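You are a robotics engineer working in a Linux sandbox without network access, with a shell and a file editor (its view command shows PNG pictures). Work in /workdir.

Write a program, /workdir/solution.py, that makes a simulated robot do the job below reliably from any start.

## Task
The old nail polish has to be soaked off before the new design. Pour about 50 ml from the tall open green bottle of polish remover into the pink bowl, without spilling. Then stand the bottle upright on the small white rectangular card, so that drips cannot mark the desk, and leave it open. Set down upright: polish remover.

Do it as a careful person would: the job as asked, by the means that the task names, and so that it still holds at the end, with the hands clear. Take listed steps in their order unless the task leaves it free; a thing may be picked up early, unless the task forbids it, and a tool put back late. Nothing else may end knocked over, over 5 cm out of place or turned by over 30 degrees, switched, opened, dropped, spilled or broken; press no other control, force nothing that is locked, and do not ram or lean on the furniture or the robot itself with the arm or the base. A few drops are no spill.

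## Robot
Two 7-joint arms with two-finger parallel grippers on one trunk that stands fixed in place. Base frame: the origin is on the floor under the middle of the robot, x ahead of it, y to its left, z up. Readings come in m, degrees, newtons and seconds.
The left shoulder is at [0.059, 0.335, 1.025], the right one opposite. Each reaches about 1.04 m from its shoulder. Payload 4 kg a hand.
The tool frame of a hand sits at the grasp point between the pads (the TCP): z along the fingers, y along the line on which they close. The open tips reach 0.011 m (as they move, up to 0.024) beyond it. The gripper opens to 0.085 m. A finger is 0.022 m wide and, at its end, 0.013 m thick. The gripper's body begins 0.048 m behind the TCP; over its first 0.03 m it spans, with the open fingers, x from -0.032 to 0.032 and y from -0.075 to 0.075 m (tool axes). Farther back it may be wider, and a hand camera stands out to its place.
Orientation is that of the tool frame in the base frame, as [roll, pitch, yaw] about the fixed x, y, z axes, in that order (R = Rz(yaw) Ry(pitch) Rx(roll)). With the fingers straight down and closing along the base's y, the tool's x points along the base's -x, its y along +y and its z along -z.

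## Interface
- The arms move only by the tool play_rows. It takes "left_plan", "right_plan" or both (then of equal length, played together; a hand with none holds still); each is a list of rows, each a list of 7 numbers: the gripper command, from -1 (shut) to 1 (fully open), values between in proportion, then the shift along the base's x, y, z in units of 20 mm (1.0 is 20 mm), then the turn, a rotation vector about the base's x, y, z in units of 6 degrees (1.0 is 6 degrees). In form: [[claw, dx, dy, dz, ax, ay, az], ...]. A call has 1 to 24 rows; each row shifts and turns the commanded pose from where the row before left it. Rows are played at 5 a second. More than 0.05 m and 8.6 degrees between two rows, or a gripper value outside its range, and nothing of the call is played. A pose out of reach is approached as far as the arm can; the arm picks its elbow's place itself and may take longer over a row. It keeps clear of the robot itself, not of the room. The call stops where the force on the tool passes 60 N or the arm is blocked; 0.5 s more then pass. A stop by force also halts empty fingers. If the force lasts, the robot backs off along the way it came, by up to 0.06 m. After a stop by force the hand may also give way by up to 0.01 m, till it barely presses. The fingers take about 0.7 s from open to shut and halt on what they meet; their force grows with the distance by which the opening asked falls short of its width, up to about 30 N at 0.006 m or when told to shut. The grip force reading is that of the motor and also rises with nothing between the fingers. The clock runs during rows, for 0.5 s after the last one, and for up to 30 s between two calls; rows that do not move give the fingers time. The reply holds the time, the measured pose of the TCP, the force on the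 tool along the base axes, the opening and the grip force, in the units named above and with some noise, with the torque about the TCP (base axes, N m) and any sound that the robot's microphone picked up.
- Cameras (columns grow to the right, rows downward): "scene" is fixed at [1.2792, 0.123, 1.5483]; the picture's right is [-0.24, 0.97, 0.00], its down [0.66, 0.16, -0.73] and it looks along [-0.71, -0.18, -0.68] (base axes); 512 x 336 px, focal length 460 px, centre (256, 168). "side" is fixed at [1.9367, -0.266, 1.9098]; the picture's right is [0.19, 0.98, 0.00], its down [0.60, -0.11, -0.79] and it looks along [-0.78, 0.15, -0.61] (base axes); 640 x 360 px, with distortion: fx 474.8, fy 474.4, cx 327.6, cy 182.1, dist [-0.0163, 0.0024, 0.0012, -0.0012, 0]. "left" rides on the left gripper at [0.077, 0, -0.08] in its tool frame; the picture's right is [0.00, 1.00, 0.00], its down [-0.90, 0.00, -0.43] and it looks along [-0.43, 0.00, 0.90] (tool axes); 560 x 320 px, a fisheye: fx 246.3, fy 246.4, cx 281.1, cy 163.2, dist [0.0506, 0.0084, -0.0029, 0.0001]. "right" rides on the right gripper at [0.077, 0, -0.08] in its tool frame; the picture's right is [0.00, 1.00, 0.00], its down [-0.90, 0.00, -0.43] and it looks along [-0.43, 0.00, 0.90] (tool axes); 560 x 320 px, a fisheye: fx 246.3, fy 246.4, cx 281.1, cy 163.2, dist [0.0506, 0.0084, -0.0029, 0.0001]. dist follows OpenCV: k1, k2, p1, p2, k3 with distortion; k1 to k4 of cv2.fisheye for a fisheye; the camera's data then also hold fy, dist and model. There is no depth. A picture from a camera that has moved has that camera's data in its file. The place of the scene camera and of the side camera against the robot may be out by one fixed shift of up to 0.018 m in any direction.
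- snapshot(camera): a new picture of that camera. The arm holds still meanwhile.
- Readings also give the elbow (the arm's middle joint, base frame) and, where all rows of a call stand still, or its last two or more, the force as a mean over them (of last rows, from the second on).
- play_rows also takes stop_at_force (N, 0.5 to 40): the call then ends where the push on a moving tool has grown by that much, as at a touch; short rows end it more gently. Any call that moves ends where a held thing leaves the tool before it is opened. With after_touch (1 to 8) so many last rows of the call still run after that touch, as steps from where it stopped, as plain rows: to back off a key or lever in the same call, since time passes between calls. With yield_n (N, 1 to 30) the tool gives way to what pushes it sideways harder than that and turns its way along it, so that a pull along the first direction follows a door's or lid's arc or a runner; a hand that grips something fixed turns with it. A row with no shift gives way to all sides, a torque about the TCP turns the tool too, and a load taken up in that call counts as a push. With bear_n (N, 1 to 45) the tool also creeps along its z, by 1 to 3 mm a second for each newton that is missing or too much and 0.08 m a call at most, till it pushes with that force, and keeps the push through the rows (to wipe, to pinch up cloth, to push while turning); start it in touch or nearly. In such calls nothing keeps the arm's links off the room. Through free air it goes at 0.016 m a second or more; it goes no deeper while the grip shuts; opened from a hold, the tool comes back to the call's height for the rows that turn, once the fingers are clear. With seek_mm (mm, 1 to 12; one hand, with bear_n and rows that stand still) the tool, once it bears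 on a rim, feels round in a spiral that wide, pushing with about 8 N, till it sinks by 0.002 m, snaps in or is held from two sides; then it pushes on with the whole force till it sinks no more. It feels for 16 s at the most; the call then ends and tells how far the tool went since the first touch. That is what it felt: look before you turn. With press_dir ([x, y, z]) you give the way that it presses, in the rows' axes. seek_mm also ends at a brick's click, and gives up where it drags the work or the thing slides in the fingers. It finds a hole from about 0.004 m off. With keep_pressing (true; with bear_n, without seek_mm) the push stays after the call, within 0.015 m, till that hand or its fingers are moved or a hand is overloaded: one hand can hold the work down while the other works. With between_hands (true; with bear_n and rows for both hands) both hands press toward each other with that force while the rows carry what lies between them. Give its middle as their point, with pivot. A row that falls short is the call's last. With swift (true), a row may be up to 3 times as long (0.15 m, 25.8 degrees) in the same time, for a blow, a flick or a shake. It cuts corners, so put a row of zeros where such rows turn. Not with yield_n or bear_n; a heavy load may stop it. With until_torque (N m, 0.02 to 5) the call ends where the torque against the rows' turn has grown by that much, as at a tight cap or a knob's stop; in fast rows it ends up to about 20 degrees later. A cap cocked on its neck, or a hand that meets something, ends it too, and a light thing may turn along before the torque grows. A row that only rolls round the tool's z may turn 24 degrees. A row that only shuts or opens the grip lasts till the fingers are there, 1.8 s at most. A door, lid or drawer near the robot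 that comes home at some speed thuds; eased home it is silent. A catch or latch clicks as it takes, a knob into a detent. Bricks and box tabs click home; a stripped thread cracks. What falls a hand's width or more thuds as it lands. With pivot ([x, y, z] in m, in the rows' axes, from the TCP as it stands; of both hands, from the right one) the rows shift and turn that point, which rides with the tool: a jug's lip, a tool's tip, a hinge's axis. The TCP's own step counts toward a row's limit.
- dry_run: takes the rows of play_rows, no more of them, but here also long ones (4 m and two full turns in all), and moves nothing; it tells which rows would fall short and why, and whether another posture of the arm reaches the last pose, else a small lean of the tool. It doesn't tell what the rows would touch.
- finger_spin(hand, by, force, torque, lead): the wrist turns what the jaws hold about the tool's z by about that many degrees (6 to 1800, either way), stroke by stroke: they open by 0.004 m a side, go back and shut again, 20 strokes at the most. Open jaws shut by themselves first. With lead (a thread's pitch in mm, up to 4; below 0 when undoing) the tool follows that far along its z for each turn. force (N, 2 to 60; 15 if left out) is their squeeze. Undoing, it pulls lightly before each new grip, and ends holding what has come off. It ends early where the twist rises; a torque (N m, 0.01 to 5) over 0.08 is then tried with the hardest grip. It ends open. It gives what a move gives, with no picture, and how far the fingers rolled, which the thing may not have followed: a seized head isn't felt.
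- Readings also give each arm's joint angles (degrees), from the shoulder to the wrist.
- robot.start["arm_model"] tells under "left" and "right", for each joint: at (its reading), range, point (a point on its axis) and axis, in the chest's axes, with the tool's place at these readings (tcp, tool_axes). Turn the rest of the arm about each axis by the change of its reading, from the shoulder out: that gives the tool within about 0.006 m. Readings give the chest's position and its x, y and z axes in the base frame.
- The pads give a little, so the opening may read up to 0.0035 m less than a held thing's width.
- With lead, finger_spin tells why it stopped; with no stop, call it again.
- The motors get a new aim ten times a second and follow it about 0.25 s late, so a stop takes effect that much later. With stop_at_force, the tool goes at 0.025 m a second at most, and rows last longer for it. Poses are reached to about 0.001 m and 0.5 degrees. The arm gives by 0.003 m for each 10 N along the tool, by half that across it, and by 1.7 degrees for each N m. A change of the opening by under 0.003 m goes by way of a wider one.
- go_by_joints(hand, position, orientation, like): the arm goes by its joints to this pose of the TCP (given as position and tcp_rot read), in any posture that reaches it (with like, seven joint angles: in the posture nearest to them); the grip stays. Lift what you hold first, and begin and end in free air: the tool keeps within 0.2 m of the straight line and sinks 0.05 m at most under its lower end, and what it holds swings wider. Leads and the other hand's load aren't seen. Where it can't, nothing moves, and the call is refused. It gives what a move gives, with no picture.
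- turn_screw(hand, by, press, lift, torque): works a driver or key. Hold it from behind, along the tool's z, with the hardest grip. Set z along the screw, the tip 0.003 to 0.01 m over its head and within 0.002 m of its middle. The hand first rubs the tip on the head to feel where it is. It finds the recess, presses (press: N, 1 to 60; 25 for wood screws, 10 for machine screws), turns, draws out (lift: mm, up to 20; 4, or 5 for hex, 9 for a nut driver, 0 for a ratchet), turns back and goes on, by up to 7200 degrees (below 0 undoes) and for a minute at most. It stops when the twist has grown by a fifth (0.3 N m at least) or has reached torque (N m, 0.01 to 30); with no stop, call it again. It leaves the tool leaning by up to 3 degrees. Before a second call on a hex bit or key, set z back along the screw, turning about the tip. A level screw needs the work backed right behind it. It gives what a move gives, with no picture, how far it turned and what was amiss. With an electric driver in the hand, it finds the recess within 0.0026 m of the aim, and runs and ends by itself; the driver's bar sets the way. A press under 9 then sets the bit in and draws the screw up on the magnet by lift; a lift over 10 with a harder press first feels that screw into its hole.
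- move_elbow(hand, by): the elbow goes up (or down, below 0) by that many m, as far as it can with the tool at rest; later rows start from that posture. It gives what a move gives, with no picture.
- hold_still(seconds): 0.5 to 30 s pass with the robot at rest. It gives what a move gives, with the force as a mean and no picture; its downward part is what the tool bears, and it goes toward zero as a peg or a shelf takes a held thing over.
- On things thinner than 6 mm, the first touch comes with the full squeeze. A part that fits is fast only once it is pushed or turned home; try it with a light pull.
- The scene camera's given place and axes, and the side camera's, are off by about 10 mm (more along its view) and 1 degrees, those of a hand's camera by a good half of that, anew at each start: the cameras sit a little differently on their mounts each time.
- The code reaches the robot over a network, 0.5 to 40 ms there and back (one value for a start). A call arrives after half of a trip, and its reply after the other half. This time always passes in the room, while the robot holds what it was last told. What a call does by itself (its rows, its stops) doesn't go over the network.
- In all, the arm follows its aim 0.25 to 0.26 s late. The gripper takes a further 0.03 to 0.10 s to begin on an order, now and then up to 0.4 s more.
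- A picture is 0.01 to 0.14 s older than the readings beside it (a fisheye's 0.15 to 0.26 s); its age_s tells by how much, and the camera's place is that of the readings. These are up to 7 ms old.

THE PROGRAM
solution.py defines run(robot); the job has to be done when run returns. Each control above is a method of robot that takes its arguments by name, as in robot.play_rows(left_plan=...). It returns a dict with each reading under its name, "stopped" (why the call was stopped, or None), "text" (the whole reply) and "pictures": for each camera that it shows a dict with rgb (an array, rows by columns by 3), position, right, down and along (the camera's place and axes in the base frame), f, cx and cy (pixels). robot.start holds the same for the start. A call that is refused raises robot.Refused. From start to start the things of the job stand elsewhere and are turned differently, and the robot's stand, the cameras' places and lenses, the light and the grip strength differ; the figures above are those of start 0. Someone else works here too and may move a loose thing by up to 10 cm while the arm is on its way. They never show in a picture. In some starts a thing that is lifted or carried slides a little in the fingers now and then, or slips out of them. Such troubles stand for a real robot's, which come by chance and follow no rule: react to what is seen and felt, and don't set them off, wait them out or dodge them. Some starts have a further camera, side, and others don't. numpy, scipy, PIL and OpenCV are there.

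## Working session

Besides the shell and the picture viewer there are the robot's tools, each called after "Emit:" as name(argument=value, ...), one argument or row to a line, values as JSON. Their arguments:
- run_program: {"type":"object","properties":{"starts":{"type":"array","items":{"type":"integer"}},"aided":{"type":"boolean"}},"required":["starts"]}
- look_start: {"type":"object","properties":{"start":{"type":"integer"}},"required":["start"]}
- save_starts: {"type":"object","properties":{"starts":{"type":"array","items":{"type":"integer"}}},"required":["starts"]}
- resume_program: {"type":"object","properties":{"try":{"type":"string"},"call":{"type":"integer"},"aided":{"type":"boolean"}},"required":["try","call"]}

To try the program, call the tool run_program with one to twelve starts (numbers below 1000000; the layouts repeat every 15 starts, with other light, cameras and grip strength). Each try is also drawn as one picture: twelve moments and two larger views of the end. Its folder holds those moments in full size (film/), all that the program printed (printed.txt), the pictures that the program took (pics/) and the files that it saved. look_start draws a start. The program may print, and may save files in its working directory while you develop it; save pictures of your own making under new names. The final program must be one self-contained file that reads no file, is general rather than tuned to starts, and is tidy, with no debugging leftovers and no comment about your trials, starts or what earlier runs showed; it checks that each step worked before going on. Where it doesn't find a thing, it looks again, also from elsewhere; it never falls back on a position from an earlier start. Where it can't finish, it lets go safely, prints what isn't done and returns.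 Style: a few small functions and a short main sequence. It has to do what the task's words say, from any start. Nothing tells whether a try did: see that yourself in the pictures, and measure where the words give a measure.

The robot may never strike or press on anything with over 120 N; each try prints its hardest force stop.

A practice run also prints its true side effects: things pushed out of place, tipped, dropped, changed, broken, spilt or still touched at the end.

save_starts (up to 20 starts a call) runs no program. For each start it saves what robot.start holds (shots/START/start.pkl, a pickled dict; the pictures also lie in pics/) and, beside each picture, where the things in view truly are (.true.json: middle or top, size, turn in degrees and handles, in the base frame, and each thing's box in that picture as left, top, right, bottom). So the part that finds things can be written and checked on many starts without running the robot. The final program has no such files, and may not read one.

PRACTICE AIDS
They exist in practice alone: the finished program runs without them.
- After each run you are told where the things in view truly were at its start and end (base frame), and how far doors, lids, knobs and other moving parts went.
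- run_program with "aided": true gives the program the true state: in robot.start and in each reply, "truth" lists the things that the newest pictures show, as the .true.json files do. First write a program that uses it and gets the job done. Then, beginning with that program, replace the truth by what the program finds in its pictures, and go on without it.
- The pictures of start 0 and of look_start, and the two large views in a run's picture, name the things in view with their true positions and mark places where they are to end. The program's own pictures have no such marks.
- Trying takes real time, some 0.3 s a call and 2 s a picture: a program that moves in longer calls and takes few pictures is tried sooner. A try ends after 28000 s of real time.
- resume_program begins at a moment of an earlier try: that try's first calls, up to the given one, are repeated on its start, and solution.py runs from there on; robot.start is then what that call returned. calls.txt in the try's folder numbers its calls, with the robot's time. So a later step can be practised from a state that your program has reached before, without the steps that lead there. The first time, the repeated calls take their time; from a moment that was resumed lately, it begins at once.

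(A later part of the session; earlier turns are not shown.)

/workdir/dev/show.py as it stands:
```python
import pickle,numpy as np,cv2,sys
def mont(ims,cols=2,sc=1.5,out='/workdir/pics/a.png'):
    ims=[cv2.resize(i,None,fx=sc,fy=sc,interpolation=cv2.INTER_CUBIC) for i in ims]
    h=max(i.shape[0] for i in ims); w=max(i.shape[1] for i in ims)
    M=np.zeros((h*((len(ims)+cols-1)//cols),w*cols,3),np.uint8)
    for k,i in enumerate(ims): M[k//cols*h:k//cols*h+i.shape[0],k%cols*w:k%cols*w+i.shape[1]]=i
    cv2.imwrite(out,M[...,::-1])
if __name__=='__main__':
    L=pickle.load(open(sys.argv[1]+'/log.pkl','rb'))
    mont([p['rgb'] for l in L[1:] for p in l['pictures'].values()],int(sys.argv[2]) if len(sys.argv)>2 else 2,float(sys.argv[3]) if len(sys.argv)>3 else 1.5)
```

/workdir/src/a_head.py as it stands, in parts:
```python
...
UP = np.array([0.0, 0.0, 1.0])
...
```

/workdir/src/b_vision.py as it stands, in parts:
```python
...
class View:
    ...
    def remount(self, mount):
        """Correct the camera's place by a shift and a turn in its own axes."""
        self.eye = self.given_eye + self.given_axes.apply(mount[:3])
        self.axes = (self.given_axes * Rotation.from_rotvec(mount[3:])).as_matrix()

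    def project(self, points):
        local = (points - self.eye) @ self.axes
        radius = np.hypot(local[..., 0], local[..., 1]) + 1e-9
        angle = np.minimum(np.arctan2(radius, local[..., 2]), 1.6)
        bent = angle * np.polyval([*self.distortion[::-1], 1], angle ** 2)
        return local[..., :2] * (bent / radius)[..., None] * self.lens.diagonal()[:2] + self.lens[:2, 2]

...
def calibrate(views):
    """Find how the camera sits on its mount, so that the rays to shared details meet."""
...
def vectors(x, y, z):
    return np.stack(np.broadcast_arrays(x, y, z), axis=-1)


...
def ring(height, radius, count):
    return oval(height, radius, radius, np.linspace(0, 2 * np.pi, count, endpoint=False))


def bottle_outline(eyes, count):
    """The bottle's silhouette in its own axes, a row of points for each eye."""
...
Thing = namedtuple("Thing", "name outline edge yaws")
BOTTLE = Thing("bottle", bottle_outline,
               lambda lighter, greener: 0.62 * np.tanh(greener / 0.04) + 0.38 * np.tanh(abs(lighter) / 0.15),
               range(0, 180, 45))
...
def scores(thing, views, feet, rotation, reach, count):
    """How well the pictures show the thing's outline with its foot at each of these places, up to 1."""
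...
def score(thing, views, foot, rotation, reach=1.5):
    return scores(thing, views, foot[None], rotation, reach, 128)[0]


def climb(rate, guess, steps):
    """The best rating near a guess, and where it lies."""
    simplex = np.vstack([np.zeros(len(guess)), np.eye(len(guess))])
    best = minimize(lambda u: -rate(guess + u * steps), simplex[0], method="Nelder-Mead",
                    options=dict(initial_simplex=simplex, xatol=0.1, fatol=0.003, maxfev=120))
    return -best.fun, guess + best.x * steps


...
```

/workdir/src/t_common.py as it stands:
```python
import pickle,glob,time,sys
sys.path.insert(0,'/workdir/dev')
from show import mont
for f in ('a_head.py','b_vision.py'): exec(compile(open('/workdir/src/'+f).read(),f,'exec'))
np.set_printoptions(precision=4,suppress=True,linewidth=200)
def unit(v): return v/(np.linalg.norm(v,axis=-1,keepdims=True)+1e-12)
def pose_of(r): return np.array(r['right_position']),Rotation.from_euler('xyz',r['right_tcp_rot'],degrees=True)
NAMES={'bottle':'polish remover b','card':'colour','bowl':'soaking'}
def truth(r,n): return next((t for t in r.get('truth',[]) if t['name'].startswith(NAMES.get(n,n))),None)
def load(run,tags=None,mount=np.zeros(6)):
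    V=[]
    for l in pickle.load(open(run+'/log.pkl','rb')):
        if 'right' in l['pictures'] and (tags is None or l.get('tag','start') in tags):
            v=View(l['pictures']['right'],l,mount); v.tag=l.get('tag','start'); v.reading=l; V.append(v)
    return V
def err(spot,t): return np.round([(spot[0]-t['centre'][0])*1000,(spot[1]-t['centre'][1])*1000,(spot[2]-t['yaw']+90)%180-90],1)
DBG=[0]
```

```bash
cd /workdir/src; cat > t3.py <<'E'
from t_common import *
def tool(h,p,r=0): return Rotation.from_euler('ZYX',[h,p,r],degrees=True)*Rotation.from_matrix([[0,0,1],[0,-1,0],[1,0,0]])
def held(v,hold):
    h,f,lean=hold; rot=v.tool*tool(0,20-lean).inv()
    return v.tcp+rot.apply([f,0,-h]),rot
MOUTH=Thing('mouth',None,None,None)
ims=[]
for s in (0,4):
    V=load(f'../runs/009_start{s}'); m=calibrate(V[:5])
    for v in V:
        v.remount(m)
        if v.tag not in ('grip','lift','carry','s0_a','s1_p','s1_c','s2_c','s3_b','s6_c','s7_b','s7_c','s8_a','s9_c'): continue
        b=truth(v.reading,'bottle'); 
        if not b: continue
        G=sorted(((score(BOTTLE,[v],*held(v,(h,.002,l)),4),h,l) for h in np.arange(.09,.165,.005) for l in range(-12,13,4)),reverse=True)
        fits=[]
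        for g in G[:3]:
            x=np.array([g[1],.002,g[2]])
            for reach in (4,2): r,x=climb(lambda q:score(BOTTLE,[v],*held(v,q),reach),x,np.array([.003,.002,2]))
            fits.append((r,x))
        r,x=max(fits,key=lambda f:f[0]); foot,rot=held(v,x); c=foot+rot.apply([0,0,.0825])
        print(s,v.tag,round(r,2),(x*[1000,1000,1]).round(1),'centre err',(rot.inv().apply(c-b['centre'])*1000).round(1),'tilt',round(np.degrees(np.arccos(rot.apply(UP)[2]))),b['tilt'])
        im=cv2.resize(v.rgb[60:,180:400],None,fx=2,fy=2,interpolation=cv2.INTER_CUBIC)
        P=bottle_outline(rot.inv().apply(v.eye-foot)[None],128)[0][0]; P=P[np.isfinite(P[:,0])]
        for p in (v.project(rot.apply(P)+foot)-[180,60])*2+.5: cv2.circle(im,tuple(p.round().astype(int)),1,(255,0,0),-1)
        ims.append(im)
mont(ims[::2],5,.8)
E
python t3.py
```

```text
0 grip 0.62 [102.9  11.2  -2.8] centre err [ 9.9  0.7 -2. ] tilt 3 1
0 lift 0.53 [98.2  4.2 -6.9] centre err [ 5.3 -0.3  5.1] tilt 7 1
0 carry 0.56 [103.7   6.8  -6.3] centre err [ 8.5 -0.5  0.3] tilt 6 1
0 s0_a 0.61 [98.3  2.3 -8.7] centre err [5.4 0.8 5.6] tilt 46 46
0 s1_p 0.61 [101.    0.5  -3.5] centre err [1.5 0.5 2.9] tilt 84 85
0 s1_c 0.56 [112.    2.3  -2.2] centre err [ 3.8  0.1 -1. ] tilt 2 2
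0 s2_c 0.51 [126.9   4.6 -11.6] centre err [ 12.8  -0.5 -10.6] tilt 11 3
0 s3_b 0.53 [121.8   2.7   1.2] centre err [ 2.9  0.5 -4.6] tilt 1 3
0 s6_c 0.59 [128.4   3.3 -10.8] centre err [11.7 -0.  -4.7] tilt 11 6
0 s7_b 0.43 [140.5   8.8   4.1] centre err [ 9.6  1.8 -5.3] tilt 4 8
0 s7_c 0.35 [134.9   1.2  11.2] centre err [-4.3  2.9  4.2] tilt 11 10
0 s8_a 0.31 [118.7  -0.6   4.8] centre err [ 5.1  3.2 30.1] tilt 48 43
0 s9_c 0.33 [128.3   0.8  -3. ] centre err [41.1  1.5 17.8] tilt 3 11
4 grip 0.53 [101.7  -1.8   2.5] centre err [-4.1  0.2 -1.9] tilt 3 1
4 lift 0.5 [109.6   0.7   0.9] centre err [ 1.   0.1 -5.2] tilt 1 1
4 carry 0.58 [108.8   0.4  -1.9] centre err [ 2.2 -0.5 -4.3] tilt 2 2
4 s0_a 0.49 [109.3  -1.   -0. ] centre err [-0.2 -0.7 -4.7] tilt 46 46
4 s1_p 0.45 [122.1  -0.1 -10.9] centre err [ 9.9  0.7 -3.9] tilt 82 83
4 s1_c 0.31 [134.7   7.   -5.3] centre err [ 13.7   0.8 -10.2] tilt 5 5
4 s2_c 0.36 [138.1   7.3   5.5] centre err [  5.3   0.3 -13.3] tilt 6 5
4 s3_b 0.33 [137.6   2.1  -7.9] centre err [ 10.5   0.4 -12.6] tilt 8 5
4 s6_c 0.37 [168.6   2.9  -5.1] centre err [  9.6   4.3 -30.8] tilt 5 13
4 s7_b 0.33 [168.4   3.3  -5.1] centre err [ 10.1   4.3 -30.5] tilt 5 12
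4 s7_c 0.39 [162.5   0.4  -5.2] centre err [  7.6   4.7 -24.9] tilt 5 12
4 s8_a 0.3 [116.3   2.3  10.5] centre err [11.6  6.  39.3] tilt 49 42
4 s9_c 0.25 [141.4   7.7   4.7] centre err [33.6  1.1 12.3] tilt 5 7
```

View /workdir/pics/a.png

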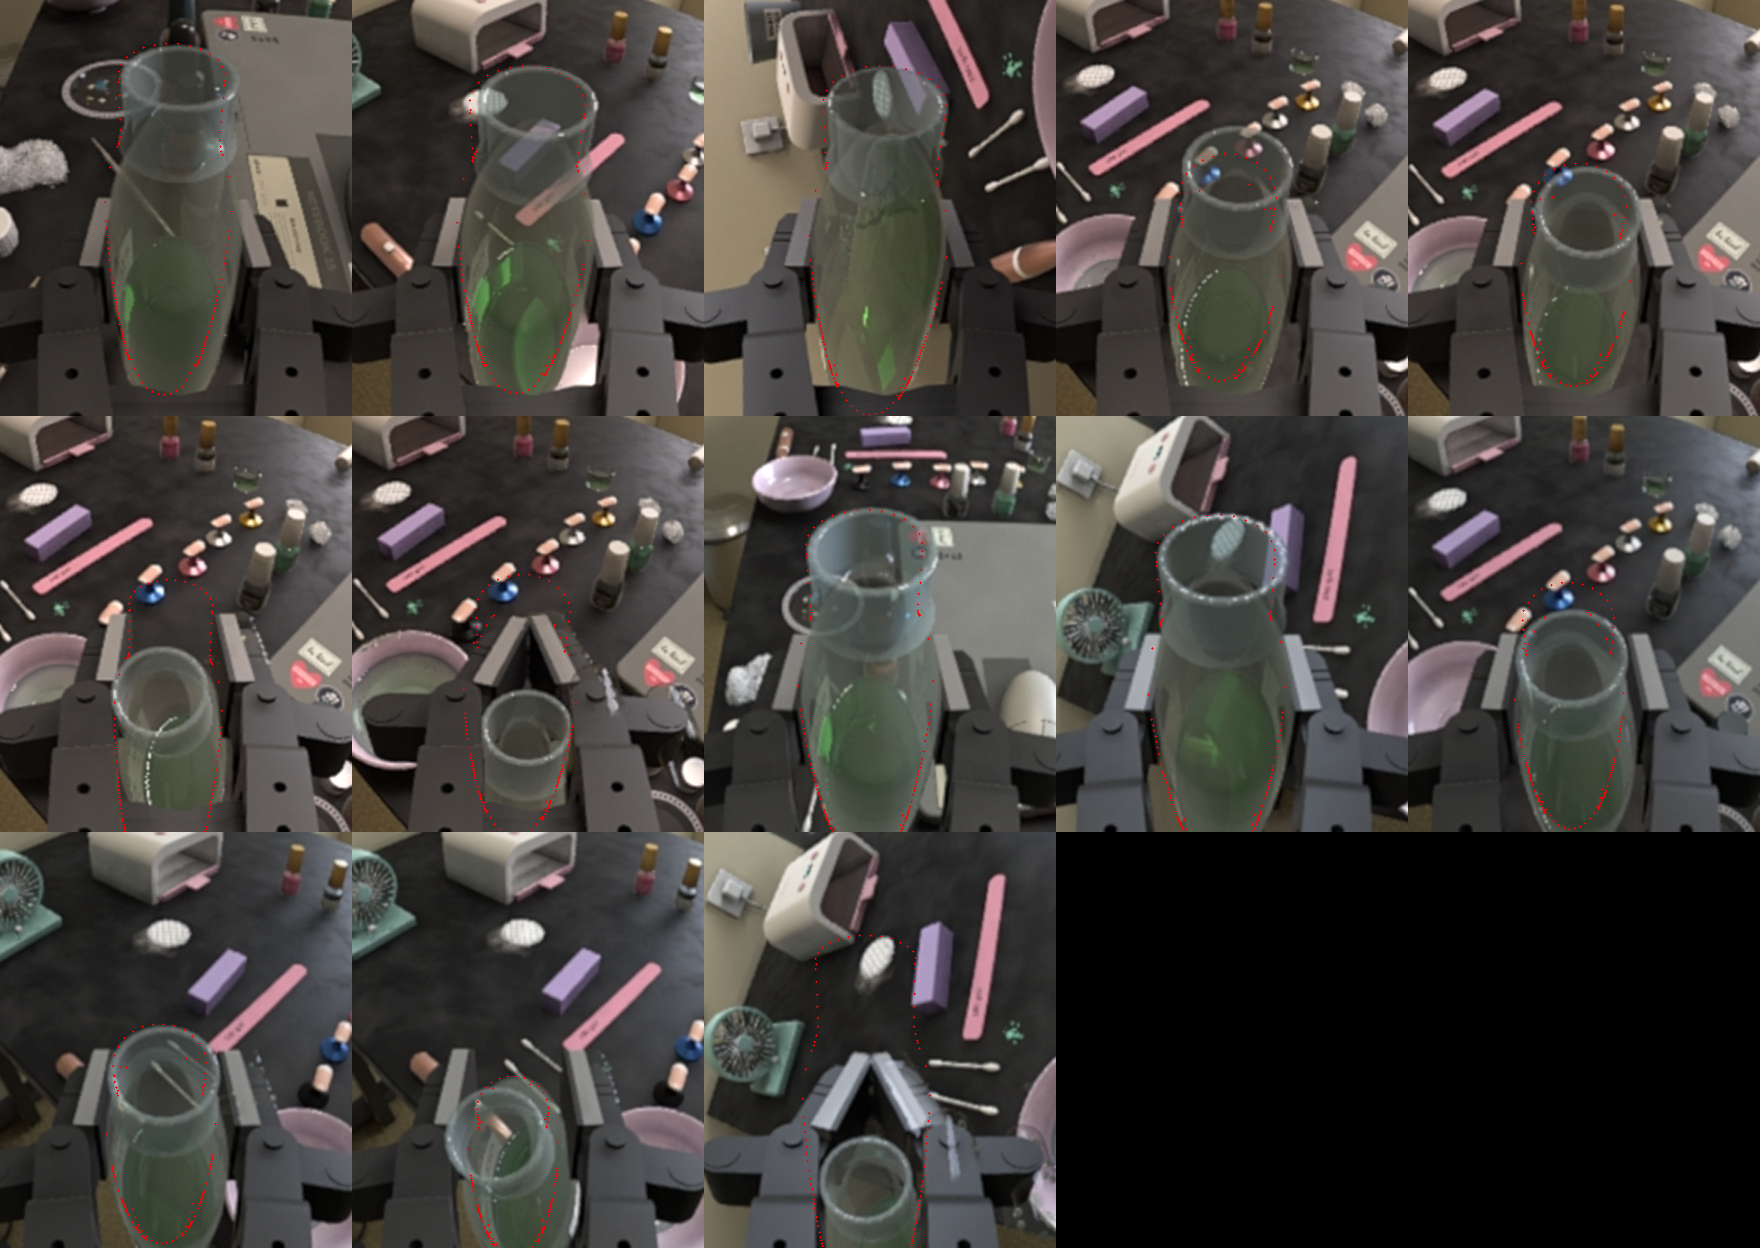

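```bash
cd /workdir/src; cat > t3.py <<'E'
from t_common import *
def tool(h,p,r=0): return Rotation.from_euler('ZYX',[h,p,r],degrees=True)*Rotation.from_matrix([[0,0,1],[0,-1,0],[1,0,0]])
def lip(RO,RI):
    def outline(eyes,count):
        (a,n),(b,_)=ring(0,RO,count//2),ring(0,RI,count//2)
        return np.r_[a,b],np.r_[n,-n]
    return Thing('mouth',outline,lambda l,g:np.tanh(l/.15),None)
if __name__=='__main__':
  ims=[]
  MOUTH=lip(.0116,.0100)
  for s in (0,4):
    V=load(f'../runs/009_start{s}'); m=calibrate(V[:5])
    for v in V:
        v.remount(m)
        if v.tag not in ('grip','lift','carry','s0_a','s1_p','s1_c','s2_c','s3_b','s6_c','s7_b','s7_c','s8_a','s9_c'): continue
        b=truth(v.reading,'bottle'); 
        if not b: continue
        t0=time.time()
        rot=v.tool*tool(0,20).inv()
        G=vectors(*np.meshgrid(np.arange(-.03,.015,.0007),np.arange(-.003,.0031,.0007),np.arange(0,.085,.003))).reshape(-1,3)
        sc=scores(MOUTH,[v],v.tcp+rot.apply(G),rot,2,48)
        fits=[climb(lambda q:score(MOUTH,[v],v.tcp+rot.apply(q),rot,1.5),G[k],np.array([.0005,.0005,.001])) for k in np.argsort(-sc)[:4]]
        r,x=max(fits,key=lambda f:f[0]); c=rot.inv().apply(np.array(b['centre'])-v.tcp)
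        lean=np.degrees(np.arctan2(x[0]-c[0],x[2]-c[2]))
        print(s,v.tag,round(r,2),(x*1000).round(1),'true centre',(c*1000).round(1),'len',round(np.linalg.norm(x-c)*1000,1),'lean',round(lean,1),b['tilt'],v.reading['right_finger_gap'],round(time.time()-t0,1))
        im=cv2.resize(v.rgb[60:,180:400],None,fx=2,fy=2,interpolation=cv2.INTER_CUBIC)
        P=MOUTH.outline(0,128)[0]
        for p in (v.project(rot.apply(P+x)+v.tcp)-[180,60])*2+.5: cv2.circle(im,tuple(p.round().astype(int)),1,(255,0,0),-1)
        ims.append(im)
  mont(ims[::2],5,.8)
E
python t3.py
```

```text
0 grip 0.71 [ 6.2 -2.  62.9] true centre [  2.2  -0.7 -18.3] len 81.3 lean 2.8 1 0.0372 4.3
0 lift 0.81 [ 3.6 -2.4 61.4] true centre [  1.5   0.3 -20.8] len 82.3 lean 1.5 1 0.0366 0.7
0 carry 0.77 [ 3.1 -2.6 60. ] true centre [  0.7   0.5 -21.6] len 81.7 lean 1.7 1 0.0366 0.4
0 s0_a 0.88 [ 1.9 -1.4 60.8] true centre [  0.2  -0.8 -21.6] len 82.5 lean 1.2 46 0.0366 0.5
0 s1_p 0.61 [ 1.9 -0.2 60.1] true centre [  0.3  -0.5 -21.4] len 81.6 lean 1.1 85 0.0366 0.3
0 s1_c 0.75 [-0.7 -2.1 53.6] true centre [ -0.4  -0.1 -28.5] len 82.1 lean -0.2 2 0.0362 3.0
0 s2_c 0.86 [-2.4 -2.  46.9] true centre [ -1.2   0.5 -34.8] len 81.8 lean -0.8 3 0.0353 0.4
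0 s3_b 0.77 [-1.9 -2.1 47. ] true centre [ -1.   -0.5 -34.6] len 81.6 lean -0.7 3 0.0353 0.3
0 s6_c 0.85 [-8.7 -2.3 40.9] true centre [ -0.6   0.  -42.1] len 83.4 lean -5.6 6 0.0344 0.3
0 s7_b 0.73 [-13.2  -0.   29.6] true centre [ -4.5  -1.8 -52.5] len 82.6 lean -6.0 8 0.0312 0.3
0 s7_c 0.81 [-15.6   2.5  25.4] true centre [ -5.6  -2.9 -56.6] len 82.8 lean -7.0 10 0.0283 0.3
0 s8_a 0.66 [-17.1  -0.5  12.2] true centre [-11.3  -3.2 -65.6] len 78.1 lean -4.3 43 0.0198 0.6
0 s9_c 0.7 [-15.4  -1.8   3.3] true centre [-36.9  -1.5 -65.6] len 72.1 lean 17.3 11 0.0196 0.4
4 grip 0.71 [ 3.8 -1.1 60.2] true centre [  1.5  -0.2 -17.4] len 77.7 lean 1.7 1 0.0374 0.5
4 lift 0.72 [-1.1 -2.  56.5] true centre [ -0.7  -0.1 -21.9] len 78.4 lean -0.3 1 0.0366 0.5
4 carry 0.75 [-2.1 -1.7 56.1] true centre [ -1.    0.5 -22.1] len 78.3 lean -0.8 2 0.0366 0.3
4 s0_a 0.83 [-2.6 -1.1 56.2] true centre [ -0.8   0.7 -22.1] len 78.3 lean -1.3 46 0.0366 0.3
4 s1_p 0.72 [-7.3  0.7 40.6] true centre [ -3.1  -0.7 -36.9] len 77.6 lean -3.1 83 0.0347 0.3
4 s1_c 0.84 [-9.4 -1.1 35.5] true centre [ -2.8  -0.8 -42.5] len 78.3 lean -4.9 5 0.0347 0.3
4 s2_c 0.84 [-9.1 -0.9 35.1] true centre [ -2.   -0.3 -42.3] len 77.8 lean -5.2 5 0.0347 0.3
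4 s3_b 0.84 [-9.4 -1.2 35.2] true centre [ -2.5  -0.4 -43.2] len 78.7 lean -5.0 5 0.0347 0.3
4 s6_c 0.73 [-16.9   3.9  22.8] true centre [ -1.7  -4.3 -55.7] len 80.4 lean -10.9 13 0.0299 0.3
4 s7_b 0.73 [-16.6   3.5  22.4] true centre [ -1.8  -4.3 -55.8] len 80.0 lean -10.8 12 0.0299 0.5
4 s7_c 0.73 [-17.1   3.8  23.5] true centre [ -2.2  -4.7 -55.5] len 80.9 lean -10.7 12 0.0299 0.4
4 s8_a 0.66 [-19.1  -0.8  -0.3] true centre [-22.4  -6.  -70.1] len 70.1 lean 2.8 42 0.022 0.3
4 s9_c 0.58 [-21.2  -1.7   2.7] true centre [-31.6  -1.1 -68.9] len 72.3 lean 8.2 7 0.0197 0.4
```

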